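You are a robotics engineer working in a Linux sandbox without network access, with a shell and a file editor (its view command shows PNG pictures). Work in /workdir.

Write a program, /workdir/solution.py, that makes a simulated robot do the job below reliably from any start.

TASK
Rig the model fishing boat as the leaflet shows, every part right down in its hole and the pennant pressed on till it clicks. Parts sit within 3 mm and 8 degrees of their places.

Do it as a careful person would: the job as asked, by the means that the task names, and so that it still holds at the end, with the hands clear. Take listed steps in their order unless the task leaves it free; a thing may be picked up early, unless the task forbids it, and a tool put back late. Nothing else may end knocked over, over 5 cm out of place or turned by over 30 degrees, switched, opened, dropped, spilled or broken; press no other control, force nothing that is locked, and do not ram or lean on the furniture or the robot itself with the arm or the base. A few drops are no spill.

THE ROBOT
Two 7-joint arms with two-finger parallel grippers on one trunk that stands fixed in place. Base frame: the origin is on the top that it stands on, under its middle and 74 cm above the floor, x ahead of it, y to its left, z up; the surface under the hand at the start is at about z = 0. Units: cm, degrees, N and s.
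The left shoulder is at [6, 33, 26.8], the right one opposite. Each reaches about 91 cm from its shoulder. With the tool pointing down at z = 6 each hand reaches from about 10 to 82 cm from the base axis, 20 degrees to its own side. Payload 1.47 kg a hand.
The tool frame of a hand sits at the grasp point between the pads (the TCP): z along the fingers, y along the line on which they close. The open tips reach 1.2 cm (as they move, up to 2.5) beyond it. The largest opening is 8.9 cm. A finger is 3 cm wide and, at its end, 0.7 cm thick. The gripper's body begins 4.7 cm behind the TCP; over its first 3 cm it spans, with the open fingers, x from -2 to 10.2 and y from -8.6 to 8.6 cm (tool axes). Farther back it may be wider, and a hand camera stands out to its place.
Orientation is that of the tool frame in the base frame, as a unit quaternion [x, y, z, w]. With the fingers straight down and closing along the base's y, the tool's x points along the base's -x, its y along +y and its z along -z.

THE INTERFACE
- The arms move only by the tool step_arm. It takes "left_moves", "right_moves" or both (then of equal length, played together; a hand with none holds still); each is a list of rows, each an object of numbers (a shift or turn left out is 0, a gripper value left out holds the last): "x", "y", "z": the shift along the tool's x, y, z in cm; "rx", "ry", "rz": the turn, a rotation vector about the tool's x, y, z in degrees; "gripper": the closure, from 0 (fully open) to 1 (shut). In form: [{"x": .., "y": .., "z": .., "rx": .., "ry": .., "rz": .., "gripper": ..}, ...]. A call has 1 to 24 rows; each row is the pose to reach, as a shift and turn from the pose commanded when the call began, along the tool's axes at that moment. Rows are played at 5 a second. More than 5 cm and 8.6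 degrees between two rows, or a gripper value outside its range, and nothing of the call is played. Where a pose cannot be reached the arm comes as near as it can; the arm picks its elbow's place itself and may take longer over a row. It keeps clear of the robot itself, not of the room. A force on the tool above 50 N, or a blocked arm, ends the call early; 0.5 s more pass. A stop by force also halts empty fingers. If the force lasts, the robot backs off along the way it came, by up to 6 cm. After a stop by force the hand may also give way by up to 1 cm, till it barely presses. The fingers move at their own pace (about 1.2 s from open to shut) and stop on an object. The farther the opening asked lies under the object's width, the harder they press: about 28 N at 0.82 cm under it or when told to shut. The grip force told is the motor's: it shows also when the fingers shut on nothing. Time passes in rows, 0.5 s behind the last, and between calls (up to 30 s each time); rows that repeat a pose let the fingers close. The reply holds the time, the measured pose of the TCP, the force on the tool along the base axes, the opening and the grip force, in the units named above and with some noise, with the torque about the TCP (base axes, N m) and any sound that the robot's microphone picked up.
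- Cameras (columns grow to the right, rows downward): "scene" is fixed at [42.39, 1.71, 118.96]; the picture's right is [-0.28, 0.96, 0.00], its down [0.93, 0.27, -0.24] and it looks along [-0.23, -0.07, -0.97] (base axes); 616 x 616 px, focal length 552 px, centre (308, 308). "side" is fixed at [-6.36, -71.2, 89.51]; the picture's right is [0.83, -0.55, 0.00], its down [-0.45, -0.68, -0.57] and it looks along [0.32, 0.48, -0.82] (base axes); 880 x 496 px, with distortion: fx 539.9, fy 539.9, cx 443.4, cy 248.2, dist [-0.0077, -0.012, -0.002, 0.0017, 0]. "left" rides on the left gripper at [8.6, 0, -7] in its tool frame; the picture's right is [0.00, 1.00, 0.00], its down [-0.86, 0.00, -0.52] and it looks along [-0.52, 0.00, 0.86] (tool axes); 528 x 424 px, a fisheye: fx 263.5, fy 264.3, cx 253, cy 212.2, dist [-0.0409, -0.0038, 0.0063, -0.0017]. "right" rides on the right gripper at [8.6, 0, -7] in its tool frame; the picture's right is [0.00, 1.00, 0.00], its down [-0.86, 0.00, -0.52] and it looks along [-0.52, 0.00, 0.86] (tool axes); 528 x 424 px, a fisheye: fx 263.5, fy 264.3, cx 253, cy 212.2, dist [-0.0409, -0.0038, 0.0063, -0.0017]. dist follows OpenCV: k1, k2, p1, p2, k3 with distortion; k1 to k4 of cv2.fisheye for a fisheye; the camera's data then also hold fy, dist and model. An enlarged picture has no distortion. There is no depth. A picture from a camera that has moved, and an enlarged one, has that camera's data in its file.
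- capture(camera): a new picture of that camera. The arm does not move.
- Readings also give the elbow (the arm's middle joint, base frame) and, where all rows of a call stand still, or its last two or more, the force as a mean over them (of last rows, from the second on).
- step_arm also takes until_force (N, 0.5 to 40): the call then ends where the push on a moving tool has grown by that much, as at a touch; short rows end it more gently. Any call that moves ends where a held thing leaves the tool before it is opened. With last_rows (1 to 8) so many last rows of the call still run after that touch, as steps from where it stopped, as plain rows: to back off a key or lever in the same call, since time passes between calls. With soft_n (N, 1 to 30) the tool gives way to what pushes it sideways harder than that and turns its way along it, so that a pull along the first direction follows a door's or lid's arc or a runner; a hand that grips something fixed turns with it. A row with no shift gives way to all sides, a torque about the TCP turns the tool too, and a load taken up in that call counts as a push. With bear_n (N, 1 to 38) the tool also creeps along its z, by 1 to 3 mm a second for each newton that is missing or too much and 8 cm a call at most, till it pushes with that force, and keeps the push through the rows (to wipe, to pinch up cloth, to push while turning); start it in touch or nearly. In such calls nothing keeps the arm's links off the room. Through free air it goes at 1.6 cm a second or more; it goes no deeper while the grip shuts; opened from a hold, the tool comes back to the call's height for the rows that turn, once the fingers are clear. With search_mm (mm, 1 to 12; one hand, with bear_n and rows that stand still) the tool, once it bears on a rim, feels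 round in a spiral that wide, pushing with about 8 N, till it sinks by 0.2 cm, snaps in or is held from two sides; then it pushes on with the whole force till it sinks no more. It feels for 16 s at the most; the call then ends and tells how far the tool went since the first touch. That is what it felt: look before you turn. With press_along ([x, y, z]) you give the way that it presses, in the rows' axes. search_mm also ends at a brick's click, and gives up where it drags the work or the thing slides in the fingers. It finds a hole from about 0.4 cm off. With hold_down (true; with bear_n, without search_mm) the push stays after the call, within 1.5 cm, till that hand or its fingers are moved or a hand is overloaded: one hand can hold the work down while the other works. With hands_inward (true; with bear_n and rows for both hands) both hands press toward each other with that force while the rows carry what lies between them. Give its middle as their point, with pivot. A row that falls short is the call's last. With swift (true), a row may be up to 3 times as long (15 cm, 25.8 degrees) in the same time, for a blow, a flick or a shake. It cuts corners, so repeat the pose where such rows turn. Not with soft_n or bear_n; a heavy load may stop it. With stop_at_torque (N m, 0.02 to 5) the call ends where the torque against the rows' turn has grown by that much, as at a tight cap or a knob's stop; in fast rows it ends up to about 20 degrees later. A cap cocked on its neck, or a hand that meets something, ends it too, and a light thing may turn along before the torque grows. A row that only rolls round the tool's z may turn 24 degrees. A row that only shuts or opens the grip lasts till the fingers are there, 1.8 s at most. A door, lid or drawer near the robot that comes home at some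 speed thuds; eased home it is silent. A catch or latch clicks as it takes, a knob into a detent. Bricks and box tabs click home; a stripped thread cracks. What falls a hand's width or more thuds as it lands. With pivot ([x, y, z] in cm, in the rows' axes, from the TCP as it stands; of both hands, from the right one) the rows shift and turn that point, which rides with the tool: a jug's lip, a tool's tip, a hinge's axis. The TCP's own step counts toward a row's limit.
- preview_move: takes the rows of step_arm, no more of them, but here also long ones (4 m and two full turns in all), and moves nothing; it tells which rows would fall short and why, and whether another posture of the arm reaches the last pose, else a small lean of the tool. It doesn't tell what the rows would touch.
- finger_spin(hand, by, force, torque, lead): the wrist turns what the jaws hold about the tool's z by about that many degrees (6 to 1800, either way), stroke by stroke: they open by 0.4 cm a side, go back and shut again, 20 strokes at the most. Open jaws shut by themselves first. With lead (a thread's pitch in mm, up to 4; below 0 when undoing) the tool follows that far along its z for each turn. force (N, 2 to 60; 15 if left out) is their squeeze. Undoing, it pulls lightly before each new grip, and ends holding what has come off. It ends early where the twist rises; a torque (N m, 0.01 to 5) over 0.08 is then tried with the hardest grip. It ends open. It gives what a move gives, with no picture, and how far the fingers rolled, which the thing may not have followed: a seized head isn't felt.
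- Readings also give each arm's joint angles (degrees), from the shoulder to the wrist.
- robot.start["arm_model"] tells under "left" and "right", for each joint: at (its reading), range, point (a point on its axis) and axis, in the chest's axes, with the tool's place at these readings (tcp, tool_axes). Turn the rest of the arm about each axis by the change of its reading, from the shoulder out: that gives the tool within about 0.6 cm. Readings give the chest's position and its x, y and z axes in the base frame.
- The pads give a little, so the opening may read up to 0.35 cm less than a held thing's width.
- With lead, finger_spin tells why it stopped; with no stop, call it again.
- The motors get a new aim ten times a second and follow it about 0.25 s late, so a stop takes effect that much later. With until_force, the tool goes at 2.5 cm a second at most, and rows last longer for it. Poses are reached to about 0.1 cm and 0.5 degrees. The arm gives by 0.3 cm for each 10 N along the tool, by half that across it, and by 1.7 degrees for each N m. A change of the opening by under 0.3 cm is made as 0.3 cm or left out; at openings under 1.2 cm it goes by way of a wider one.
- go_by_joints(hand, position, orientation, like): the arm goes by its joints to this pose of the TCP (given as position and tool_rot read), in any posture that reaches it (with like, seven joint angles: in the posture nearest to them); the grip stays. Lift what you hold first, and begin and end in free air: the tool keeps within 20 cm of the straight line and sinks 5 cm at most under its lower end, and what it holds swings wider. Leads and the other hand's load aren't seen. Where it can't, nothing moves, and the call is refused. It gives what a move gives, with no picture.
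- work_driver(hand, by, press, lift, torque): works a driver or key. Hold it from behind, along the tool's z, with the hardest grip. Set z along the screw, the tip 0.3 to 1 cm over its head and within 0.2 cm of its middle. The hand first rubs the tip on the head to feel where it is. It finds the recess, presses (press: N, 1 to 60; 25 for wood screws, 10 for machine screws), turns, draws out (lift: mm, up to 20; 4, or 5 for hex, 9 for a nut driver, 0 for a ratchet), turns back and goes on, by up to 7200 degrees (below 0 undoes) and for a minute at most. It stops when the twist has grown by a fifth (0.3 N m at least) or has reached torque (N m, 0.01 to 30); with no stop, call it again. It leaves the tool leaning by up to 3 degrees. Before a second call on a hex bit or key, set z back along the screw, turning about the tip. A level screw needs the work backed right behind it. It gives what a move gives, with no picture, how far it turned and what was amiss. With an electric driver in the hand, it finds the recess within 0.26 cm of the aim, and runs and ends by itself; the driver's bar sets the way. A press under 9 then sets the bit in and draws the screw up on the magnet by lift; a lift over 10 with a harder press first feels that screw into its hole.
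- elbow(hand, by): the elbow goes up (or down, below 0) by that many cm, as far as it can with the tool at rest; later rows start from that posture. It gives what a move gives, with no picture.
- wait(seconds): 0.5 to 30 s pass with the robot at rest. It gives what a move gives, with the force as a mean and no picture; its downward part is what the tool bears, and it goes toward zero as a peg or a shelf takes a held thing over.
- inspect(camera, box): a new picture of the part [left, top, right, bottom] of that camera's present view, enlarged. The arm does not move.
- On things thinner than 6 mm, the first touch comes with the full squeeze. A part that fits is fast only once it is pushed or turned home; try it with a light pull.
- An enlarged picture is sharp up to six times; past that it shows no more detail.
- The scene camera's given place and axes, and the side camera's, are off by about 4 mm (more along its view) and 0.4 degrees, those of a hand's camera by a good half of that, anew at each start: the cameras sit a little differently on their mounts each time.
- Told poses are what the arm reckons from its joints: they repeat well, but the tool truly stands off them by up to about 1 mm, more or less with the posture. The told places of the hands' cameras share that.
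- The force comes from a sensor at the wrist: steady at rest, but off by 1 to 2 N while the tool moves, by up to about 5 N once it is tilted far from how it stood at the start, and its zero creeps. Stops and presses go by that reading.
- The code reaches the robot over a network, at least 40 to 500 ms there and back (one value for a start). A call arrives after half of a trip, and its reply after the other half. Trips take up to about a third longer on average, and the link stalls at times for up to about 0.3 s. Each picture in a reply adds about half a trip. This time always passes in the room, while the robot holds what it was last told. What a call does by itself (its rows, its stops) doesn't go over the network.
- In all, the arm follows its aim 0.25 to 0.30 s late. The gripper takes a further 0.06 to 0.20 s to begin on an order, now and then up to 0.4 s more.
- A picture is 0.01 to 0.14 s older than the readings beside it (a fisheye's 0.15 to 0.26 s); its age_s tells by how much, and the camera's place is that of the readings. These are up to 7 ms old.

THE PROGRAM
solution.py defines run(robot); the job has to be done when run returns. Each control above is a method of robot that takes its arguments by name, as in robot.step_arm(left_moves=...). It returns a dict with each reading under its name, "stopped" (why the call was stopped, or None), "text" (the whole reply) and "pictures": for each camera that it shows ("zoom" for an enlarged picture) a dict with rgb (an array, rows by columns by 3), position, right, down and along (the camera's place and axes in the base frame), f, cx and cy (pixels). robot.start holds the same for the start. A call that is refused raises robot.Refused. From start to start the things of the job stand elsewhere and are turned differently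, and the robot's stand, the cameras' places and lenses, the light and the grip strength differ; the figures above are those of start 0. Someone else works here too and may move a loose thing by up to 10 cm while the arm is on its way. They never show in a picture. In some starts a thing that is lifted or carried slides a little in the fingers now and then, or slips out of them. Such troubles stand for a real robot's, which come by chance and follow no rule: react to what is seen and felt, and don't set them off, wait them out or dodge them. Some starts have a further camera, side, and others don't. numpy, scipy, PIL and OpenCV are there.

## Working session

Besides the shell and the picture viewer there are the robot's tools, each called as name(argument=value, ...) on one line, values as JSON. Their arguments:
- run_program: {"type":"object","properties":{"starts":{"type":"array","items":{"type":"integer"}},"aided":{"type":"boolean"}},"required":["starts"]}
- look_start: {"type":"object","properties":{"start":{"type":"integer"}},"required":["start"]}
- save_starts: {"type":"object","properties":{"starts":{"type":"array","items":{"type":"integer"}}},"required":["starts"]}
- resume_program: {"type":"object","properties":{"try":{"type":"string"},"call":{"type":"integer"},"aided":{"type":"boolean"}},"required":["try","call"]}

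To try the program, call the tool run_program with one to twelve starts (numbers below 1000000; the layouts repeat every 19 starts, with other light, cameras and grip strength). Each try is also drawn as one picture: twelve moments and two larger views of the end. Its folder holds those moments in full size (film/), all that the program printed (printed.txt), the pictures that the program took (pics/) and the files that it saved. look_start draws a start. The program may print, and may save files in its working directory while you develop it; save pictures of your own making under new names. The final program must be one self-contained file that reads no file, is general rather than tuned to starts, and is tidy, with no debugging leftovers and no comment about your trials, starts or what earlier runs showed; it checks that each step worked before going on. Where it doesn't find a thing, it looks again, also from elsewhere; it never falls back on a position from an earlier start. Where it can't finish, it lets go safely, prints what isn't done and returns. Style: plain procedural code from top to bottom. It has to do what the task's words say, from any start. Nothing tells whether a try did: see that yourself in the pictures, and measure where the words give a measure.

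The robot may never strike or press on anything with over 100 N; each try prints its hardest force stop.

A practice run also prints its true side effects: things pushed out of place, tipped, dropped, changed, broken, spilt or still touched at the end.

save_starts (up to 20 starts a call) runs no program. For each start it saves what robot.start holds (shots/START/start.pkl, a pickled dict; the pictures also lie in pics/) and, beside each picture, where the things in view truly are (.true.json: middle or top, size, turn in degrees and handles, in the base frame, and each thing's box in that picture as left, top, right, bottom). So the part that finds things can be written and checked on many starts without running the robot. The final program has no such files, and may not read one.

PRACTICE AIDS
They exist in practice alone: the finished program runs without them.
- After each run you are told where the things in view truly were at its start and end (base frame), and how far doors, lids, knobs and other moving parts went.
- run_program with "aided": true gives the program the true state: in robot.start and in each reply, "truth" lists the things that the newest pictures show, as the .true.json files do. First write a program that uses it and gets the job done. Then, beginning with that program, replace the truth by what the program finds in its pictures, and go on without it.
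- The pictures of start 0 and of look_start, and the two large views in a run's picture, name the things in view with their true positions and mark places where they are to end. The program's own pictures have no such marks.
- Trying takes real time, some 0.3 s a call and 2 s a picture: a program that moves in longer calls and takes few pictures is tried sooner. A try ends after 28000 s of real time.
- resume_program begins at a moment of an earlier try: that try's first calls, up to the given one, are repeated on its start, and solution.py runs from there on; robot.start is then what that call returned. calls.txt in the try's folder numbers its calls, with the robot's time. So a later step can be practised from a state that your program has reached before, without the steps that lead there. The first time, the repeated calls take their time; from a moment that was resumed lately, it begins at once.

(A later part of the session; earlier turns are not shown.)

```bash
cd /workdir && cat src/c_arms.py src/d_motion.py
```

```text
# ---------------------------------------------------------------- the arms and the room they need

HANDS = ("left", "right")
OTHER = {"left": "right", "right": "left"}
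MIRROR = {"left": np.array([1.0, -1, 1]), "right": np.ones(3)}
WIDEST = 8.87
CAMERA = pose((8.6, 0, -7), turn(EY, -31.15) @ turn(EZ, 90))

# The right arm stretched upright, from its shoulder; the left one is its mirror image.
JOINTS = np.array([(0, 0, 0), (0, 0, 0), (0, 0, 0), (5.25, 0, 29.3),
                   (-2.5, 0, 63.55), (-2.5, 0, 63.55), (-10.1, 0, 88.23)])
LOWEST = np.array([-163, -104, -163, 40, -163, -83, -160])
HIGHEST = np.array([163, 106, 163, 174, 163, 166, 160])
PARKED = np.array([-150.0, -8, 80, 84, 0, 90, 0])
# Balls that cover the links: link, x, y, z, radius.
LINK_BALLS = np.array([
    (1, 0, 7, 0, 5.8), (1, 0, 8, 6, 5), (1, 0, 7, 11, 5.5), (1, 0, 1, 11, 5.5), (1, 0, 0, 17, 4.8),
    (2, 1, 0, 23, 4.8), (2, 5.25, 3, 29.3, 5.3), (2, 5.25, -2, 29.3, 5),
    (3, 5.25, -7, 29.3, 5.3), (3, 1, -8, 33, 4.5), (3, -2.5, -6.5, 37, 5), (3, -2.5, 0, 38, 5),
    (3, -2.5, 0, 43, 4.6), (4, -2.5, 0, 48, 4.6), (4, -2.5, -4, 53, 4), (4, -2.5, -6, 58, 3.8),
    (4, -2.5, -4.5, 63.5, 4.6), (5, -2.5, 1.5, 63.5, 4.8), (5, -9.5, 0, 59.5, 4.3),
    (5, -10.1, 0, 65, 4.3)])
UPPER_ARM, FOREARM, WRIST, HAND = slice(0, 5), slice(5, 15), slice(15, None), slice(21, None)
FOOT_BALLS = np.array([(0, 0, -25, 6.3), (0, 0, -19, 5), (0, 0, -13, 5), (0, 0, -7, 5), (0, 0, 0, 5.7)])
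POST_BALLS = np.array([(0, 0, 3, 5.5), (0, 0, 9, 5.5), (4, 0, 10, 3), (-7, 0, 10, 5), (-9.5, 1, 79, 8)]
                      + [(0.5 - 0.207 * z, 0, z, 3) for z in range(14, 76, 3)])

now = {}       # the robot, its newest reply, and what is known about each hand
places = {}    # the pose of each thing that has been found and is not in a hand


def tip_reach(width):
    """How far the finger tips stand beyond the TCP at that opening."""
    return np.sqrt(5.5 ** 2 - (width / 2 - 0.89) ** 2) - 2.9


def both_sides(balls):
    return np.vstack([balls, np.multiply(balls, (1, -1, 1, 1))])


def rough_hand(width):
    """A few large balls that cover the gripper, in the tool frame."""
    y, z = width / 2, tip_reach(width)
    body = [(0, 0, -18, 4.8), (0, 0, -12.5, 4.5), (9.2, 0, -8.4, 2.2), (6, 0, -10.8, 2.4)]
    side = [(0, y + 0.4, z - 1.4, 1.9), (0, y + 0.9, z - 4, 2), (0, 3.2 + 0.35 * width, z - 7, 2.5),
            (0, 2.2, -7.6, 3.3)]
    return np.vstack([body, both_sides(side)])


def fine_hand(width):
    """Many small balls that follow the fingers closely and the rest of the gripper with room to spare."""
    y, z = width / 2, tip_reach(width)
    side = [(x, y + 0.33, z - 0.33 - 0.7 * i, 0.33) for x in np.linspace(-1.27, 1.27, 5) for i in range(6)]
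    side += [(x, y + out, z - 0.12, 0.17) for x in (-1.48, 1.48) for out in (0.1, 0.58)]
    side += [(x, y + 0.8, z - 1.35 - 0.9 * i, 0.58) for x in (-0.3, 0.3) for i in range(4)]
    for x in (-0.9, 0.9):
        side += [(x, y + 1.2, z - 4.7, 1.15), (x, y + 2.7, z - 6.1, 1.6)]
        side += [(x, across, -6.1, 1.7) for across in (0.7, 2.2, 3.7)]
    side += [(0, 3.8 + 0.35 * width, z - 7.2, 2.3), (0, 2.2, -9, 3.6)]
    body = [(0, 0, -18, 5.4), (0, 0, -15, 5), (0, 0, -12, 4.9),
            (9.3, 0, -8.3, 2.5), (7.3, 0, -10, 2.4), (5.2, 0, -11.3, 2.4)]
    return np.vstack([body, both_sides(side)])


def hinge(degrees, joint):
    """Rotation matrices for angles of a joint; the even joints turn about z, the odd ones about y."""
    c, s = np.cos(np.radians(degrees)), np.sin(np.radians(degrees))
    i, j, k = (2, 0, 1) if joint % 2 else (0, 1, 2)
    axes = np.zeros((len(c), 3, 3))
    axes[:, i, i], axes[:, j, j], axes[:, j, i], axes[:, i, j], axes[:, k, k] = c, c, s, -s, 1
    return axes


def link_frames(hand, postures):
    """Axes (mirrored for the left arm) and joint points of all links in each posture."""
    postures = np.atleast_2d(postures)
    axes, points = np.empty((len(postures), 7, 3, 3)), np.empty((len(postures), 7, 3))
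    frame, point = np.diag(MIRROR[hand]), now[hand]["shoulder"]
    for joint in range(7):
        point = point + frame @ (JOINTS[joint] - JOINTS[max(joint - 1, 0)])
        frame = frame @ hinge(postures[:, joint], joint)
        axes[:, joint], points[:, joint] = frame, point
    return axes, points


def tool_at(hand, posture):
    axes, points = link_frames(hand, posture)
    return pose(points[0, 6], axes[0, 6] * MIRROR[hand] * (-1, -1, 1))


def postures_for(hand, T):
    """A spread of the postures within the joints' range that put the tool at T."""
    roll = np.tile(np.arange(-160.0, 161, 5), 2)
    flange = MIRROR[hand][:, None] * T[:3, :3] * MIRROR[hand] * (-1, -1, 1)
    last = flange @ hinge(-roll, 6)
    wrist = MIRROR[hand] * (T[:3, 3] - now[hand]["shoulder"]) - last @ (JOINTS[6] - JOINTS[5])
    upper, fore = JOINTS[3], JOINTS[4] - JOINTS[3]
    bend = ((wrist ** 2).sum(1) - upper @ upper - fore @ fore) / (2 * np.sqrt((upper @ upper) * (fore @ fore)))
    elbow = np.degrees(np.arccos(bend.clip(-1, 1)) + np.arccos(unit(upper) @ unit(fore)))
    before = -fore - upper @ hinge(elbow, 3)
    after = -np.einsum("nji,nj->ni", last, wrist)
    sine = -after[:, 1] / before[:, 0]
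    swing = np.arcsin(sine.clip(-1, 1))
    swing[len(roll) // 2:] = np.pi - swing[len(roll) // 2:]
    nod = np.arctan2(before[:, 0] * np.cos(swing), before[:, 2]) - np.arctan2(after[:, 0], after[:, 2])
    outer = np.column_stack([elbow, np.degrees(swing), np.degrees(nod), roll])
    ball = last @ (hinge(outer[:, 0], 3) @ hinge(outer[:, 1], 4) @ hinge(outer[:, 2], 5)).transpose(0, 2, 1)
    inner = np.degrees([np.arctan2(ball[:, 1, 2], ball[:, 0, 2]), np.arccos(ball[:, 2, 2].clip(-1, 1)),
                        np.arctan2(ball[:, 2, 1], -ball[:, 2, 0])]).T
    found = np.hstack([inner, outer])[(abs(bend) < 1) & (abs(sine) < 1)]
    found = np.vstack([found, found * (1, -1, 1, 1, 1, 1, 1) + (180, 0, 180, 0, 0, 0, 0)])
    found = (found + 180) % 360 - 180
    return found[in_range(found)]


def in_range(postures):
    return ((postures >= LOWEST) & (postures <= HIGHEST)).all(-1)


def strain(postures):
    """How awkward postures are: twisted, or near the end of a joint's range."""
    share = (2 * postures - LOWEST - HIGHEST) / (HIGHEST - LOWEST)
    return 0.6 * (share ** 10).sum(-1) + share ** 2 @ (0.5, 0.1, 0.9, 0, 0.9, 0.1, 0.1)


def follow(hand, posture, poses):
    """The postures through which the arm follows the poses with the least motion, or None."""
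    way = []
    for T in poses:
        for _ in range(8):
            axes, points = (value[0] for value in link_frames(hand, posture))
            tool = axes[6] * MIRROR[hand] * (-1, -1, 1)
            error = np.r_[(T[:3, 3] - points[6]) / 30, cv2.Rodrigues(T[:3, :3] @ tool.T)[0].ravel()]
            if error @ error < 1e-5:
                break
            spins = np.array([axes[j, :, 1] if j % 2 else axes[j, :, 2] for j in range(7)]) * MIRROR[hand][1]
            rates = np.vstack([np.cross(spins, points[6] - points).T / 30, spins.T])
            posture = posture + np.degrees(rates.T @ np.linalg.solve(rates @ rates.T + 1e-4 * np.eye(6), error))
        if error @ error >= 1e-5 or not in_range(posture):
            return None
        way.append(posture)
    return np.array(way)


def arm_balls(hand, postures, tool_balls):
    """Centres (posture, ball, xyz) and radii of the balls of the links and of the tool."""
    axes, points = link_frames(hand, postures)
    link = np.r_[LINK_BALLS[:, 0].astype(int), np.full(len(tool_balls), 6)]
    local = np.vstack([LINK_BALLS[:, 1:4] - JOINTS[link[:len(LINK_BALLS)]],
                       tool_balls[:, :3] * MIRROR[hand] * (-1, -1, 1)])
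    centres = np.einsum("nbij,bj->nbi", axes[:, link], local) + points[:, link]
    return centres, np.r_[LINK_BALLS[:, 4], tool_balls[:, 3]]


def ball_gaps(centres, radii, other_centres, other_radii):
    """For each posture, the least gap between two sets of balls."""
    squares = ((centres ** 2).sum(-1)[..., None] + (other_centres ** 2).sum(-1)[..., None, :]
               - 2 * centres @ np.swapaxes(other_centres, -1, -2))
    return (np.sqrt(abs(squares)) - radii[:, None] - other_radii).min((-1, -2))


def robot_gaps(hand, centres, radii, other_arm):
    """For each posture, the least gap to the post, to the other arm and within the arm itself."""
    feet = {side: FOOT_BALLS + np.r_[now[side]["shoulder"], 0] for side in HANDS}
    fixed = np.vstack([POST_BALLS, feet[OTHER[hand]], other_arm])
    return np.min([ball_gaps(centres, radii, fixed[:, :3], fixed[:, 3]),
                   ball_gaps(centres[:, WRIST], radii[WRIST], feet[hand][:, :3], feet[hand][:, 3]),
                   ball_gaps(centres[:, WRIST], radii[WRIST], centres[:, UPPER_ARM], radii[UPPER_ARM]),
                   ball_gaps(centres[:, HAND], radii[HAND], centres[:, FOREARM], radii[FOREARM])], axis=0)


def room_gaps(room, centres, radii, enough=5.0):
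    """For each set of balls, the least gap (up to enough) to the things and the table."""
    gaps = centres[..., 2] - radii - room["floor"]
    for group in (radii < 1, radii >= 1):
        if group.any():
            far = room["tree"].query(centres[..., group, :], distance_upper_bound=radii[group].max() + enough)[0]
            gaps[..., group] = np.minimum(gaps[..., group], far - radii[group])
    return np.minimum(gaps.min(-1), enough)


def free_gaps(hand, postures, tool_balls, room, other_arm, enough=5.0):
    """For each posture, the least gap of the whole arm to anything."""
    centres, radii = arm_balls(hand, postures, tool_balls)
    moving = slice(FOREARM.start, None)
    return np.minimum(room_gaps(room, centres[:, moving], radii[moving], enough),
                      robot_gaps(hand, centres, radii, other_arm))


def find_way(hand, first, last, tool_balls, room, other_arm, direct):
    """Postures from first to last between which the joints may turn evenly, or None."""
    chance = now["chance"]
    ends = free_gaps(hand, [first, last], tool_balls, room, other_arm) - 0.3
    for count, margin in ((0, 3), (150, 3), (400, 2), (800, 1.2)):
        share, raised = chance.random((2, count, 1))
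        nodes = first + (last - first) * (1.4 * share - 0.2).clip(0, 1)
        nodes[:, [1, 3]] += ((-25, 75) - nodes[:, [1, 3]]) * raised ** 2
        nodes += chance.normal(size=(count, 7)) * chance.random((count, 1)) * (10 + count / 15)
        nodes = np.vstack([first, last, nodes[in_range(nodes)]])
        keep = free_gaps(hand, nodes, tool_balls, room, other_arm) > margin + 1
        keep[:2] = True
        nodes = nodes[keep][:200]
        lengths = np.linalg.norm((nodes[:, None] - nodes) * (1, 1.5, 1, 1.2, 0.6, 0.6, 0.25), axis=2) + 10
        lengths[:2, :2] *= direct
        for _ in range(1 + count):
            before = dijkstra(lengths, indices=1, return_predecessors=True)[1]
            if before[0] < 0:
                break
            route = [0]
            while route[-1] != 1:
                route.append(before[route[-1]])
            for a, b in zip(route, route[1:]):
                steps = np.linspace(nodes[a], nodes[b], int(abs(nodes[a] - nodes[b]).max() / 2) + 2)
                eased = [gap + 0.1 * abs(steps - end).max(1) for gap, end in zip(ends, (first, last))]
                needed = np.minimum(np.min(eased, axis=0), margin)
                if (free_gaps(hand, steps, tool_balls, room, other_arm, margin) < needed).any():
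                    lengths[a, b] = lengths[b, a] = 0
                    break
            else:
                return nodes[route]
    return None


# ---------------------------------------------------------------- moving

TALLEST = 27.0    # the arms stay above this height until they have seen what stands on the table


class Trouble(Exception):
    """A step did not work."""


def note_readings(reply):
    for hand in HANDS:
        axes = Rotation.from_quat(reply[hand + "_tool_rot"]).as_matrix()
        now[hand].update(tool=pose(reply[hand + "_position"], axes),
                         posture=np.array(reply[hand + "_joint angles"]),
                         width=float(np.clip(reply[hand + "_grip_width"], 0, WIDEST)),
                         force=np.array(reply[hand + "_wrist_force"]))
    now["heard"] += str(reply.get("heard", ""))
    hand = holder()
    if hand and ("left the tool" in (reply["stopped"] or "") or now[hand]["width"] < 0.4 * now[hand]["bite"] - 0.1):
        raise Trouble(f"the {lose(hand)} has slipped out")
    return reply


def holder():
    return next((hand for hand in HANDS if now[hand]["holds"]), None)


def held_pose(hand):
    return now[hand]["tool"] @ now[hand]["hold"]


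def lose(hand):
    """Note that the hand no longer has its part, and where that was; gives its name."""
    arm = now[hand]
    name = arm["holds"]
    now["lost"][name] = held_pose(hand)
    arm.update(holds=None, hold=None)
    return name


def begin(robot):
    places.clear()
    now.clear()
    now.update(robot=robot, chance=np.random.default_rng(0), setbacks=0, floor=TALLEST, seated=[], lost={}, heard="")
    for hand in HANDS:
        shoulder = np.add(robot.start["chest position"], robot.start["arm_model"][hand]["point"][0])
        now[hand] = dict(shoulder=shoulder, camera=CAMERA, holds=None, hold=None)
    note_readings(robot.start)


def step(hand, rows, **options):
    return note_readings(now["robot"].step_arm(**{hand + "_moves": rows}, **options))


def move(hand, goal, stride=2.5, **options):
    """Move the tool straight to the goal, by at most a stride in each row."""
    way = inverse(now[hand]["tool"]) @ goal
    count = int(np.clip(np.ceil(max(np.linalg.norm(way[:3, 3]) / stride, turn_angle(way) / 6)), 1, 24))
    change = np.r_[way[:3, 3], turn_vector(way[:3, :3])]
    keys = ("x", "y", "z", "rx", "ry", "rz")
    return step(hand, [dict(zip(keys, (change * (i + 1) / count).tolist())) for i in range(count)], **options)


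def set_opening(hand, width):
    return step(hand, [{"gripper": float(np.clip(1 - width / WIDEST, 0, 1))}] * 2)


def room_without(*names):
    """What the arms must keep off: the table and all things but those named."""
    crusts = [apply(T, SHAPES[kind(name)]["crust"]) for name, T in places.items() if name not in names]
    return dict(tree=cKDTree(np.vstack(crusts + [POST_BALLS[:1, :3]]), balanced_tree=False), floor=now["floor"])


def load_balls(name, hold):
    """Balls that cover a part at that pose in the hand."""
    centres = thin(SHAPES[kind(name)]["crust"], 1.6)
    return np.column_stack([apply(hold, centres), np.full(len(centres), 0.8)])


def tool_balls(hand):
    arm = now[hand]
    balls = rough_hand(arm["width"])
    return np.vstack([balls, load_balls(arm["holds"], arm["hold"])]) if arm["holds"] else balls


def standing_arm(hand, posture=None):
    """The balls of an arm that stands still, where it is or in the posture given."""
    centres, radii = arm_balls(hand, now[hand]["posture"] if posture is None else posture, tool_balls(hand))
    return np.column_stack([centres[0], radii])


def swing(hand, first, last):
    """Turn the joints evenly, in pieces that keep the tool near a straight line."""
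    middle = first + (last - first) * now["chance"].uniform(0.4, 0.6)
    a, b, c = (tool_at(hand, posture) for posture in (first, middle, last))
    if np.linalg.norm(b[:3, 3] - (a[:3, 3] + c[:3, 3]) / 2) > 12 or b[2, 3] < min(a[2, 3], c[2, 3]) - 2.5:
        swing(hand, first, middle)
        swing(hand, middle, last)
        return
    reply = note_readings(now["robot"].go_by_joints(
        hand=hand, position=c[:3, 3].tolist(), orientation=Rotation.from_matrix(c[:3, :3]).as_quat().tolist(),
        like=last.tolist()))
    if reply["stopped"]:
        raise Trouble(f"the {hand} arm was stopped: {reply['stopped']}")


def travel(hand, posture):
    """Take the arm to that posture by a free way; where the robot refuses one, by another."""
    room, other_arm = room_without(), standing_arm(OTHER[hand])
    for refusals in range(6):
        if abs(now[hand]["posture"] - posture).max() < 0.5:
            return
        way = find_way(hand, now[hand]["posture"], posture, tool_balls(hand), room, other_arm, refusals == 0)
        if way is None:
            break
        with contextlib.suppress(now["robot"].Refused):
            for first, last in zip(way, way[1:]):
                swing(hand, first, last)
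            return
    raise Trouble(f"the {hand} arm finds no way")


def park(hand):
    if abs(now[hand]["posture"] - PARKED).max() > 10:
        travel(hand, PARKED)


def go(hand, posture):
    """Clear the other arm away and take this one to the posture."""
    park(OTHER[hand])
    travel(hand, posture)
```

```bash
cd /workdir && cat src/e_vision.py src/f_finding.py
```

```text
# ---------------------------------------------------------------- matching shapes to pictures

EDGE_DIRECTIONS = 8
UPRIGHT = 0.04    # how much an upright match is favoured over a lying one
TINT = np.array([[1, -1, 0], [0, -1, 1], [1 / 3, 1 / 3, 1 / 3]], np.float32)
# Mean and spread of log(red / green), log(blue / green) and log(brightness / that of the table).
COLOURS = {
    "table": ((-0.11, -0.23, 0.0), (0.045, 0.05, 0.25)), "green": ((-0.23, -0.36, -0.18), (0.08, 0.06, 0.25)),
    "wood": ((0.3, -0.46, 0.22), (0.055, 0.07, 0.18)), "brown": ((0.41, -0.48, 0.0), (0.07, 0.09, 0.22)),
    "dark": ((0.38, -0.34, -0.45), (0.07, 0.12, 0.32)), "black": ((0.08, -0.14, -0.7), (0.11, 0.11, 0.32)),
    "white": ((0.09, -0.15, 0.45), (0.08, 0.08, 0.28)), "red": ((0.72, -0.3, -0.25), (0.11, 0.12, 0.25)),
    "juice": ((0.68, -0.52, -0.6), (0.18, 0.16, 0.25)), "yellow": ((0.35, -0.85, -0.1), (0.1, 0.17, 0.3)),
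    "blue": ((-0.05, 0.42, -0.15), (0.13, 0.2, 0.3))}


def read_picture(hand, shot):
    """Prepare an enlarged picture: its true camera pose, its edges and what stands in its way."""
    told = Rotation.from_matrix(np.column_stack([shot["right"], shot["down"], shot["along"]])).as_matrix()
    arm = now[hand]
    arm["tool"] = tool = pose(shot["position"], told) @ inverse(CAMERA)
    smooth = cv2.GaussianBlur(shot["rgb"].astype(np.float32), (0, 0), 1.0)
    slopes = np.array([cv2.Sobel(smooth, -1, 1, 0), cv2.Sobel(smooth, -1, 0, 1)]) / 8
    grain = np.percentile(np.sqrt((slopes[:, ::4, ::4] ** 2).sum((0, 3))), 35)
    finger = pose((0, arm["width"] / 2, tip_reach(arm["width"])))
    gripper = {"finger 1": tool @ finger, "finger 2": tool @ pose(axes=turn(EZ, 180)) @ finger, "palm": tool}
    return dict(smooth=smooth, slopes=slopes, faint=max(1.5, 2.5 * grain), f=shot["f"],
                centre=np.array([shot["cx"], shot["cy"]]) - 0.5, size=np.array(smooth.shape[1::-1]),
                camera=tool @ arm["camera"], tool=tool, gripper=gripper, hand=hand, distances=[])


def snap(hand, points, least=3.0):
    """An enlarged picture from the hand's camera that shows these points, and at least that many cm."""
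    lens = now["robot"].start["pictures"][hand]
    seen = apply(inverse(now[hand]["tool"] @ now[hand]["camera"]), np.atleast_2d(points))
    seen = np.vstack([seen, seen.mean(0) + box(least, least, 0)])
    matrix = np.array([[lens["f"], 0, lens["cx"]], [0, lens["fy"], lens["cy"]], [0, 0, 1]])
    flat = seen[None, :, :2] / seen[None, :, 2:].clip(1)
    pixels = cv2.fisheye.distortPoints(flat, matrix, np.array(lens["dist"]))[0].clip((70, 20), (440, 370))
    middle, half = (pixels.min(0) + pixels.max(0)) / 2, (np.ptp(pixels, axis=0) / 2 + 8).clip(36, 160)
    frame = np.r_[middle - half, middle + half].clip(0).astype(int).tolist()
    time.sleep(0.25)    # pictures are older than the readings, so the arm must have stood still a while
    return read_picture(hand, now["robot"].inspect(camera=hand, box=frame)["pictures"]["zoom"])


def project(picture, points):
    seen = apply(inverse(picture["camera"]), points)
    return seen[..., :2] / seen[..., 2:].clip(0.5) * picture["f"] + picture["centre"]


def sight(picture, pixels):
    """The directions in which the camera sees these pixels."""
    flat = (pixels - picture["centre"]) / picture["f"]
    return flat @ picture["camera"][:3, :2].T + picture["camera"][:3, 2]


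def in_frame(picture, pixels, border=4):
    return ((pixels > border) & (pixels < picture["size"] - 1 - border)).all(-1)


def screens(picture, *but):
    """The poses of all that is known to stand in the picture, but for the things named."""
    things = {**places, **picture["gripper"]}
    for hand in HANDS:
        if now[hand]["holds"]:
            tool = picture["tool"] if hand == picture["hand"] else now[hand]["tool"]
            things[now[hand]["holds"]] = tool @ now[hand]["hold"]
    return {name: T for name, T in things.items() if name not in but}


def first_hits(picture, things, targets):
    """For the line of sight to each target: the share of it at which it meets a thing, and that colour."""
    eye = picture["camera"][:3, 3]
    rays = unit(targets - eye)
    shares, colours = np.full(len(targets), np.inf), np.full(len(targets), "table", "U8")
    for name, T in things.items():
        body, back = SHAPES[kind(name)], inverse(T)
        middle = apply(T, body["middle"]) - eye
        near = np.flatnonzero(middle @ middle - (rays @ middle) ** 2 < body["radius"] ** 2)
        if len(near):
            hits = ray_hits(body, apply(back, eye), apply(back, targets[near]))
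            nearer = hits.min(1) < shares[near]
            shares[near[nearer]] = hits.min(1)[nearer]
            colours[near[nearer]] = body["colours"][hits.argmin(1)[nearer]]
    return shares, colours


def view_of(picture, name, *with_it):
    """The picture made ready for matching one thing against all else that is known."""
    return dict(picture, body=SHAPES[kind(name)], screens=screens(picture, name, *with_it))


def colour_gains(view):
    """For each colour, at half size: how much better it explains each pixel than the known things do."""
    if "gains" not in view:
        tints = np.log(view["smooth"][::2, ::2] + 8) @ TINT.T
        rows, columns = np.mgrid[2:view["size"][1]:6, 2:view["size"][0]:6]
        ends = view["camera"][:3, 3] + 50 * sight(view, np.column_stack([columns.ravel(), rows.ravel()]))
        expected = first_hits(view, view["screens"], ends)[1].reshape(rows.shape)
        casts = np.vstack([tints[1::3, 1::3][expected == colour] - mean for colour, (mean, _) in COLOURS.items()])
        casts = np.vstack([casts[abs(casts[:, :2]).max(1) < 0.14], [(0, 0, 4.7)] * 50])
        tints -= np.median(casts, axis=0)
        odds = {colour: -0.25 * (((tints - np.float32(mean)) / np.float32(spread)) ** 2).sum(2)
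                for colour, (mean, spread) in COLOURS.items()}
        best = np.max(list(odds.values()), axis=0).clip(-3)
        likeness = {colour: np.exp(odd - best) for colour, odd in odds.items()}
        explained = np.zeros_like(best)
        for colour in np.unique(expected):
            around = cv2.dilate(np.float32(expected == colour), np.ones((3, 3)))
            explained = np.maximum(explained, cv2.resize(around, best.shape[::-1]) * likeness.get(colour, 1))
        view["gains"] = {colour: like - explained for colour, like in likeness.items()}
    return view["gains"]


def edge_distances(view):
    """For each direction of an edge's normal: the distance from each pixel to the nearest such edge."""
    if not view["distances"]:
        gx, gy = view["slopes"]
        edges = cv2.Canny(np.int16(gx * 16), np.int16(gy * 16), view["faint"] * 10, view["faint"] * 20,
                          L2gradient=True) > 0
        doubled = np.arctan2((2 * gx * gy).sum(2), (gx * gx - gy * gy).sum(2))
        for direction in np.arange(EDGE_DIRECTIONS) * 2 * np.pi / EDGE_DIRECTIONS:
            others = np.ones(edges.shape, np.uint8)
            others[edges] = np.cos(doubled[edges] - direction) < 0.76
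            view["distances"].append(cv2.distanceTransform(others, cv2.DIST_L2, 3).clip(0, 1000))
    return view["distances"]


def direction_bins(vectors):
    return np.round(np.arctan2(vectors[:, 1], vectors[:, 0]) / np.pi * EDGE_DIRECTIONS).astype(int) % EDGE_DIRECTIONS


def outline(view, T, spacing=0.1):
    """Points of the body at which the picture should show an edge, the edge's normal there, and their solids.

    Each direction gets the points of 12 cm of edges at most, so that short ends count beside long sides.
    """
    body, eye = view["body"], apply(inverse(T), view["camera"][:3, 3])
    ends = body["corners"][body["ends"]]
    facing = np.einsum("ekj,ej->ek", body["normals"], eye - ends[:, 0])
    edges = np.flatnonzero((facing[:, 0] * facing[:, 1] < 0) & (body["colours"][body["owner"]] != "any"))
    lengths = np.linalg.norm(np.cross(ends[edges, 1] - ends[edges, 0], unit(ends[edges].mean(1) - eye)), axis=1)
    directions = direction_bins(np.diff(project(view, apply(T, ends[edges])), axis=1)[:, 0])
    stations = np.arange(spacing / 2, lengths.sum(), spacing)
    on = np.searchsorted(np.cumsum(lengths), stations)
    share = ((np.cumsum(lengths)[on] - stations) / lengths[on])[:, None]
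    edges = edges[on]
    points = ends[edges, 0] * share + ends[edges, 1] * (1 - share)
    shown = in_frame(view, project(view, apply(T, points)))
    groups = [np.flatnonzero(shown & (directions[on] == direction)) for direction in range(EDGE_DIRECTIONS)]
    shown = np.concatenate([group[::int(len(group) * spacing / 12) + 1] for group in groups])
    points, edges = points[shown], edges[shown]
    outward = unit(np.cross(ends[edges, 1] - ends[edges, 0], points - eye))
    outward *= np.sign((outward * body["normals"][edges].sum(1)).sum(1))[:, None]
    pixel = outward * np.linalg.norm(points - eye, axis=1, keepdims=True) / view["f"]
    own = body["owner"][edges]
    within, beside = ray_hits(body, eye, points - 0.6 * pixel), ray_hits(body, eye, points + 1.5 * pixel)
    keep = np.isfinite(within.min(1)) & (within.argmin(1) == own) & (beside.min(1) > 0.97)
    keep &= (beside.min(1) > 1.02) | (body["colours"][beside.argmin(1)] != body["colours"][own])
    hidden = first_hits(view, view["screens"], apply(T, np.vstack([points - 2 * pixel, points + 3 * pixel])))[0]
    keep &= hidden.reshape(2, -1).min(0) > 1 - 0.3 / np.linalg.norm(points - eye, axis=1)
    return points[keep], unit((outward[keep] @ T[:3, :3].T @ view["camera"][:3, :3])[:, :2]), own[keep]


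def visible_dots(view, T, count=400):
    """Points of the body's surface that the picture should show, their colours and their shares of its view."""
    body, eye = view["body"], apply(inverse(T), view["camera"][:3, 3])
    dots, colours = body["dots"][:count], body["colours"][body["dot_owner"][:count]]
    facing = (body["dot_normals"][:count] * unit(eye - dots)).sum(1)
    keep = (facing > 0.15) & (colours != "any")
    keep[keep] = ray_hits(body, eye, dots[keep]).min(1) > 0.9999
    whole = facing[keep].sum()
    keep &= in_frame(view, project(view, apply(T, dots)))
    keep[keep] = first_hits(view, view["screens"], apply(T, dots[keep]))[0] > 0.99
    return dots[keep], colours[keep], facing[keep] / max(whole, 1e-9)


def rate(view, T, poses, slack):
    """How well edges and colours in the view suit each of these poses near T, within the slack (cm)."""
    def values(image, points, shrink):
        pixels = project(view, points @ poses[:, :3, :3].transpose(0, 2, 1) + poses[:, None, :3, 3])
        return cv2.remap(image, np.float32(pixels / shrink), None, cv2.INTER_LINEAR, borderMode=cv2.BORDER_REPLICATE)

    scale = view["f"] / np.linalg.norm(apply(T, view["body"]["middle"]) - view["camera"][:3, 3])
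    scores = np.zeros(len(poses))
    points, normals, _ = outline(view, T, 0.17)
    directions = direction_bins(normals)
    counts = np.bincount(directions, minlength=EDGE_DIRECTIONS)
    for direction in np.flatnonzero(counts):
        apart = values(edge_distances(view)[direction], points[directions == direction], 1)
        near = 1 / (1 + (apart / np.hypot(1.2, slack * scale)) ** 2)
        scores += near.mean(1) * counts[direction] ** 0.7 / ((counts ** 0.7).sum() + 5)
    dots, colours, shares = visible_dots(view, T)
    for colour in np.unique(colours):
        scores += 0.5 * values(colour_gains(view)[colour], dots[colours == colour], 2) @ shares[colours == colour]
    return scores


def nearest_edges(picture, pixels, normals, reach):
    """Along each normal, the offset (pixels) to the likeliest edge and how clear that edge is."""
    offsets = np.arange(-reach - 1, reach + 2.0)
    grid = (pixels[:, None] + normals[:, None] * offsets[:, None]).astype(np.float32)
    gx, gy = (cv2.remap(slope, grid, None, cv2.INTER_LINEAR) for slope in picture["slopes"])
    nx, ny = normals.T[:, :, None, None]
    across, along = np.linalg.norm(gx * nx + gy * ny, axis=2), np.linalg.norm(gx * ny - gy * nx, axis=2)
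    before, here, after = across[:, :-2], across[:, 1:-1], across[:, 2:]
    clear = ((here - 2 * along[:, 1:-1]).clip(0) / picture["faint"]) ** 2
    clear = clear / (clear + 1) * (here > before) * (here >= after)
    best = np.arange(len(pixels)), (clear * here ** 0.25 * np.exp(-(offsets[1:-1] / reach) ** 2)).argmax(1)
    fraction = (before - after)[best] / (2 * (before - 2 * here + after)[best] - 1e-9)
    return offsets[1:-1][best[1]] + fraction.clip(-1, 1), clear[best]


def refine(views, T, frame, play, change=np.zeros(6), reaches=(8, 5, 3, 2)):
    """Pull the outline onto the edges in all the views; each solid may seem a little thicker or thinner.

    The play is the expected error of T along and about the frame's axes, the change a first guess at it.
    Gives the pose, and the share of the outline that then lies on an edge.
    """
    inner, solids = inverse(frame) @ T, np.eye(len(views[0]["body"]["solids"]))
    T, support = frame @ twist(change * play) @ inner, 0.0
    for reach in reaches:
        rows = []
        for view in views:
            points, normals, owners = outline(view, T)
            if len(points) < 10:
                continue
            points = apply(T, points)
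            offsets, clear = nearest_edges(view, project(view, points), normals, reach)
            seen = apply(inverse(view["camera"]), points)
            scale = view["f"] / seen[:, 2:]
            pull = np.column_stack([normals, -(normals * seen[:, :2]).sum(1) / seen[:, 2]]) * scale
            pull = pull @ view["camera"][:3, :3].T @ frame[:3, :3]
            rates = np.hstack([pull, np.cross(apply(inverse(frame), points), pull)]) * play
            swells = solids[owners] * scale * 0.012
            rows.append(np.column_stack([offsets, clear, np.hypot(1.5, 0.03 * scale), rates, swells]))
        if not rows:
            return T, 0.0
        rows = np.vstack(rows)
        (offsets, clear, noise), rates = rows[:, :3].T, rows[:, 3:]
        so_far, misses = np.r_[change, np.zeros(len(solids))], offsets
        for _ in range(5):
            weighted = rates.T * clear / noise ** 2 / (1 + (misses / np.maximum(reach / 3, noise / 2)) ** 2)
            update = np.linalg.solve(weighted @ rates + np.eye(len(so_far)), weighted @ offsets - so_far)
            misses = offsets - rates @ update
        change = change + update[:6]
        T = frame @ twist(change * play) @ inner
        support = np.mean(clear * (abs(misses) < noise))
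    return T, support


def fit(views, T, frame, play):
    """The pose near T that suits the views best, and its support; frame and play as for refine."""
    chance, play = np.random.default_rng(0), np.asarray(play)
    inner = inverse(frame) @ T
    extent = max(play[:3].max(), play[3:].max() * views[0]["body"]["radius"])
    best = np.zeros((1, 6))
    for spread in (1.3, 0.4, 0.15, 0.05)[:2 + 2 * (extent > 0.25)]:
        changes = np.vstack([best, best[chance.integers(len(best), size=1200)] + spread * chance.normal(size=(1200, 6))])
< truncated lines 259-283 >
...p.sqrt(body["area"]) * view["f"] / view["camera"][2, 3]
    colours, counts = np.unique(body["colours"][body["dot_owner"]], return_counts=True)
    shrink = max(1, int(blur / 2))
    heat = 0
    for colour, share in zip(colours, counts / counts.sum()):
        if colour != "any":
            gain = cv2.resize(gains[colour].clip(0), None, fx=1 / shrink, fy=1 / shrink, interpolation=cv2.INTER_AREA)
            inner, outer = (ndimage.gaussian_filter(gain, wide * blur / shrink, mode="constant") for wide in (1, 3))
            telling = 0.1 if colour in ("white", "black") else 1
            heat = heat + np.sqrt(telling * share * (inner - outer).clip(0))
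    rows, columns = np.nonzero(heat == ndimage.maximum_filter(heat, int(4 * blur / shrink) | 1).clip(0.05))
    return zip(heat[rows, columns], np.column_stack([columns, rows]) * 2 * shrink + shrink - 1)


def best_rests(view, name, pixel, level):
    """The best matches (score, pose) of the thing resting at that level about that pixel."""
    body, eye, ray = view["body"], view["camera"][:3, 3], sight(view, pixel)
    pitch = 0.12 + 0.05 * body["radius"]
    shifts = np.zeros((121, 4, 4))
    shifts[:, :2, 3] = np.mgrid[-5:6, -5:6].reshape(2, -1).T * pitch
    matches = []
    for rest in rest_poses(name):
        repeats = len(same_turns(name, 12)) if abs(rest[2, 2]) > 0.99 else 1
        for yaw in range(0, 360 // repeats, 12):
            T = pose(level * EZ, turn(EZ, yaw)) @ rest
            facing = (-body["dot_normals"][:400] @ T[:3, :3].T @ ray).clip(0)
            seen = apply(T, facing @ body["dots"][:400] / facing.sum())
            T = shifted(T, eye + ray * (seen[2] - eye[2]) / ray[2] - seen)
            scores = rate(view, T, T + shifts, pitch)
            matches.append((scores.max() + UPRIGHT * rest[2, 2], T + shifts[scores.argmax()]))
    results = []
    for _, T in sorted(matches, key=lambda match: -match[0])[:5]:
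        frame = pose(apply(T, body["middle"]))
        reach = int(np.clip(1.5 * pitch * view["f"] / eye[2], 3, 16))
        T = refine([view], T, frame, (pitch, pitch, 0.005, 0.0005, 0.0005, 0.15), reaches=(reach, reach, 3, 2))[0]
        results.append((rate(view, T, T[None], 0.05)[0] + UPRIGHT * (T[2, 2] - 1), T))
    return results


def search(name, pictures, allowed, spots):
    """Matches (score, pose) of the thing at rest at the likeliest spots that are allowed, the best first."""
    seeds = []
    for picture in pictures:
        view, eye = view_of(picture, name), picture["camera"][:3, 3]
        for heat, pixel in likely_spots(view):
            ray = sight(view, pixel)
            on_table = eye - ray * eye[2] / min(ray[2], -1e-3)
            if allowed(on_table):
                seeds.append((heat, view, pixel, on_table))
    matches = []
    for _, view, pixel, on_table in sorted(seeds, key=lambda seed: -seed[0])[:spots]:
        matches += best_rests(view, name, pixel, 0.0)
        for top in TOPS if name in SEATS else ():
            if np.isfinite(first_hits(view, {top: places[top]}, on_table[None])[0][0]):
                matches += best_rests(view, name, pixel, places[top][2, 3])
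    apart, middle = [], SHAPES[kind(name)]["middle"]
    for score, T in sorted(matches, key=lambda match: -match[0]):
        point = apply(T, middle)
        if allowed(point) and all(np.linalg.norm(point - apply(known, middle)) > 4 for _, known in apart):
            apart.append((score, T))
    return apart


# ---------------------------------------------------------------- finding things

SURE = 0.55    # the share of a thing's outline that must lie on edges for it to count as seen
OVERVIEWS = (32.0, 22.0, 42.0)    # how far ahead the cameras stand for each look over the whole table


def middle_of(name, T=None):
    return apply(places[name] if T is None else T, SHAPES[kind(name)]["middle"])


def corners_of(name, T=None):
    return apply(places[name] if T is None else T, SHAPES[kind(name)]["corners"])


def slot_of(name):
    rack, slot = SLOTS[name]
    return places[rack] @ slot


def seats_of(name, every=30):
    on, seat = SEATS[name]
    return [places[on] @ seat @ T for T in same_turns(name, every)]


def nearest_seat(name, T):
    return min(seats_of(name, 1), key=lambda seat: turn_angle(inverse(seat) @ T))


def in_slot(name):
    return name in places and is_near(places[name], slot_of(name), 1.5, 12)


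def is_home(name):
    return name in places and is_near(places[name], nearest_seat(name, places[name]), 0.3, 7)


def note_place(name, T):
    """Note a thing's new pose, and that of the parts that stand on it."""
    riders = now["seated"] if name == "hull" else [part for part in SLOTS if SLOTS[part][0] == name and in_slot(part)]
    for part in riders:
        places[part] = T @ inverse(places[name]) @ places[part]
    places[name] = T


def look_from(eyes, target, hands=HANDS):
    """Bring a hand's camera to the handiest of these points, facing the target; gives that hand."""
    room, choices = room_without(), []
    for hand in hands:
        postures = []
        for eye in eyes:
            along = unit(np.subtract(target, eye))
            across = unit(np.cross(along, EX))
            for roll in range(0, 360, 30):
                axes = np.column_stack([np.cross(across, along), across, along]) @ turn(EZ, roll) @ turn(EY, 16)
                postures.append(postures_for(hand, pose(eye - axes @ CAMERA[:3, 3], axes)))
        postures = np.vstack(postures)
        costs = strain(postures) + abs(postures - now[hand]["posture"]).mean(1) / 200
        best = np.argsort(costs)[:300]
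        if len(best):
            gaps = free_gaps(hand, postures[best], tool_balls(hand), room, standing_arm(OTHER[hand], PARKED))
            choices += [(costs[i], hand, postures[i]) for i in best[gaps > 3.5][:1]]
    if not choices:
        raise Trouble("no camera can be brought there")
    _, hand, posture = min(choices, key=lambda choice: choice[0])
    go(hand, posture)
    return hand


def calibrate(hand):
    """Find how the hand's camera truly sits from where it shows the fingers."""
    views = []
    for width, sides in ((2.0, (0,)), (WIDEST, (-5, 5))):
        set_opening(hand, width)
        for side in sides:
            picture = snap(hand, apply(now[hand]["tool"], (0.3, side, tip_reach(width) - 1.8)), 4.4)
            solids = [(colour, apply(inverse(picture["tool"]) @ T, points))
                      for name, T in picture["gripper"].items() for colour, points in SHAPES[kind(name)]["solids"]]
            views.append(dict(picture, camera=CAMERA, body=shape(*solids), screens={}))
    play = (0.25, 0.25, 0.5, 0.004, 0.004, 0.004)
    results = [refine(views, np.eye(4), CAMERA, play, np.r_[0, 0, depth, 0, 0, 0], (60, 40, 25, 15, 8, 5, 3))
               for depth in (-1.5, 0, 1.5)]
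    T, support = max(results, key=lambda result: result[1])
    if support > SURE:
        now[hand]["camera"] = inverse(T) @ CAMERA


def overview(ahead):
    """Pictures from above along the whole work area."""
    pictures = []
    for hand, sides in (("right", (-15, -45)), ("left", (45, 15, 75))):
        for side in sides:
            look_from([np.array([ahead, side, 55.0])], (32, side, 0), [hand])
            if now[hand]["camera"] is CAMERA and not now[hand]["holds"]:
                calibrate(hand)
            pictures.append(snap(hand, (32, side, 0), 57))
    return pictures


def find_leaflet(pictures):
    """The pose of the front edge of the large white board that stands behind the hull, or None."""
    grid = np.mgrid[30:80:0.5, -80:110:0.5, 0:1].transpose(1, 2, 3, 0)[:, :, 0]
    whiteness = np.full(grid.shape[:2], np.nan)
    for picture in pictures:
        white = cv2.morphologyEx(colour_gains(view_of(picture, "leaflet"))["white"], cv2.MORPH_CLOSE, np.ones((9, 9)))
        seen = cv2.remap(white, np.float32(project(picture, grid) / 2), None, cv2.INTER_NEAREST, borderValue=np.nan)
        whiteness = np.fmin(whiteness, seen)
    labels, count = ndimage.label(ndimage.binary_opening(whiteness > 0.3, iterations=2))
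    results, views = [], [view_of(picture, "leaflet") for picture in pictures]
    for label in range(1, count + 1):
        points = grid[labels == label]
        rim = points[ConvexHull(points[:, :2]).vertices]
        for a, b in zip(rim, np.roll(rim, 1, axis=0)):
            if b[1] - a[1] > max(8, abs(b[0] - a[0])):
                edge = pose(a, np.column_stack([np.cross(unit(b - a), EZ), unit(b - a), EZ]))
                local = apply(inverse(edge), points)
                front = local[local[:, 0] < 2, 1]
                if 34 < np.ptp(front) < 50:
                    edge = edge @ pose((0, (front.min() + front.max()) / 2, 0))
                    results.append(refine(views, edge, edge, (1, 2, 0.01, 0.001, 0.001, 0.05), reaches=(14, 8, 4, 3)))
    boards = [T for T, support in results if support > 0.3]
    return min(boards, key=lambda T: abs(T[1, 3] - places["hull"][1, 3]), default=None)


def on_table(point):
    return 0 < point[0] < 62


def in_work_area(point):
    """Whether a loose part may lie there: this side of the bottles and not behind the leaflet."""
    if "leaflet" in places:
        behind, aside, _ = apply(inverse(places["leaflet"]), point)
        if behind > 1 and abs(aside) < 21:
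            return False
    return -5 < point[0] < 75 and (places["clutter"][1, 3] - 8 if "clutter" in places else -80) < point[1] < 100


def match_at(name, pictures, T):
    """How well the thing suits the best of the pictures at about that pose."""
    poses = np.array([shifted(T, shift) for shift in np.mgrid[-0.3:0.31:0.3, -0.3:0.31:0.3, 0:1].reshape(3, -1).T])
    return max((rate(view_of(picture, name), T, poses, 0.15).max() for picture in pictures
                if in_frame(picture, project(picture, middle_of(name, T)))), default=0)


def find_top(name, pictures):
    """Find the hull or a rack, near where it stood if that is known; tells whether it is there."""
    old = places.get(name)
    matches = search(name, pictures, on_table, 12)
    if old is not None:
        matches = [(score + 0.25, T) for score, T in matches if is_near(T, old, 14, 181)]
    if not matches or matches[0][0] < 1:
        return False
    T = matches[0][1]
    twins = [T, T @ pose(axes=turn(EZ, 180))]
    if old is not None:
        T = min(twins, key=lambda twin: turn_angle(inverse(old) @ twin))
    elif name == "sail_rack":
        T = max(twins, key=lambda twin: sum(match_at(part, pictures, twin @ slot)
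                                            for part, (rack, slot) in SLOTS.items() if rack == name))
    note_place(name, T)
    return True


def take_stock():
    """Note where everything on the table stands."""
    places.update({"post": pose(), **{"foot " + hand: pose(now[hand]["shoulder"] * (1, 1, 0)) for hand in HANDS}})
    for ahead in OVERVIEWS:
        pictures = overview(ahead)
        if all(name in places or find_top(name, pictures) for name in TOPS):
            break
    else:
        raise Trouble("the hull or a rack is nowhere to be seen")
    places.update({name: slot_of(name) for name in SLOTS if name not in FITTINGS})
    leaflet = find_leaflet(pictures)
    if leaflet is not None:
        places["leaflet"] = leaflet
    bottles = [T for score, T in search("bottle", pictures, on_table, 14) if score > 0.72]
    places.update({f"bottle {number}": T for number, T in enumerate(bottles)})
    if bottles:
        places["clutter"] = pose(np.median(bottles, axis=0)[:3, 3])
    for name in FITTINGS:
        matches = [(match_at(name, pictures, slot_of(name)), slot_of(name))]
        places[name] = max(matches + search(name, pictures, in_work_area, 4), key=lambda match: match[0])[1]
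    now["floor"] = 0.0


def open_views(name, target, distance):
    """Points at that distance from which a thing at the target is in plain sight, slantwise from above."""
    others = {other: T for other, T in places.items() if other != name}
    eyes = target + distance * lathe([(0.4, 0.92)], sides=8)
    marks = target + box(3, 3, (0, 1))
    hidden = np.array([np.mean(first_hits(dict(camera=pose(eye)), others, marks)[0] < 0.98) for eye in eyes])
    return eyes[hidden <= np.sort(hidden)[2]]


def closer_match(hand, name, T, resting):
    """The match (score, pose) of a part in a close-up: at rest about T, or else more or less in a hole at T."""
    middle = middle_of(name, T)
    view = view_of(snap(hand, middle, 2.6 * SHAPES[kind(name)]["radius"] + 1), name)
    if resting:
        level = min((0, *(places[top][2, 3] for top in TOPS)), key=lambda z: abs(z - corners_of(name, T)[:, 2].min()))
        score, T = max(best_rests(view, name, project(view, middle), level), key=lambda match: match[0])
        askew = fit([view], T, pose(middle_of(name, T)), (0.2, 0.2, 0.2, 0.12, 0.12, 0.05))[0]
    else:
        askew = fit([view], shifted(T, STROKES[kind(name)] * EZ), T, (0.2, 0.2, 0.2, 0.06, 0.06, 0.05))[0]
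        T = fit([view], T, T, (0.15, 0.15, 0.03, 0.02, 0.02, 0.05))[0]
        score = rate(view, T, T[None], 0.05)[0] + 0.15
    askew_score = -np.inf if is_near(askew, T, 0.6, 5) else rate(view, askew, askew[None], 0.05)[0] - 0.08
    return max((score, T), (askew_score, askew), key=lambda match: match[0])


def confirm(name, target):
    """Look closely for a part about the target; tells whether it is there."""
    radius = SHAPES[kind(name)]["radius"]
    hand = look_from(open_views(name, target, 30 + radius), target)
    picture = snap(hand, target, 26 + 2 * radius)
    matches = [closer_match(hand, name, T, True) for score, T in search(name, [picture], in_work_area, 3) if score > 0.5]
    matches += [closer_match(hand, name, T, False) for T in (slot_of(name), seats_of(name)[0])
                if np.hypot(*(middle_of(name, T) - target)[:2]) < 5]
    score, T = max(matches, key=lambda match: match[0], default=(0, None))
    if score > 0.85:
        places[name] = T
    return score > 0.85


def locate(name):
    """Find a thing anew: first where it was seen last, then all over the table."""
    loose = name in SEATS and name not in now["seated"]
    if loose:
        places.pop(name, None)
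        below = np.array([middle_of(name, now["lost"][name]) * (1, 1, 0)])
        share = first_hits(dict(camera=pose(below[0] + 10 * EZ)), {top: places[top] for top in TOPS}, below)[0][0]
        if confirm(name, below[0] + (12 - 10 * min(share, 1)) * EZ):
            return
    for ahead in OVERVIEWS:
        pictures = overview(ahead)
        found = [find_top(top, pictures) for top in TOPS]
        if not loose and found[0]:
            return
        if loose:
            matches = [(match_at(name, pictures, T), T) for T in (slot_of(name), seats_of(name)[0])]
            matches += search(name, pictures, in_work_area, 8)
            if any(confirm(name, middle_of(name, T)) for _, T in sorted(matches, key=lambda match: -match[0])[:3]):
                return
    raise Trouble(f"the {name} is nowhere to be seen")
```

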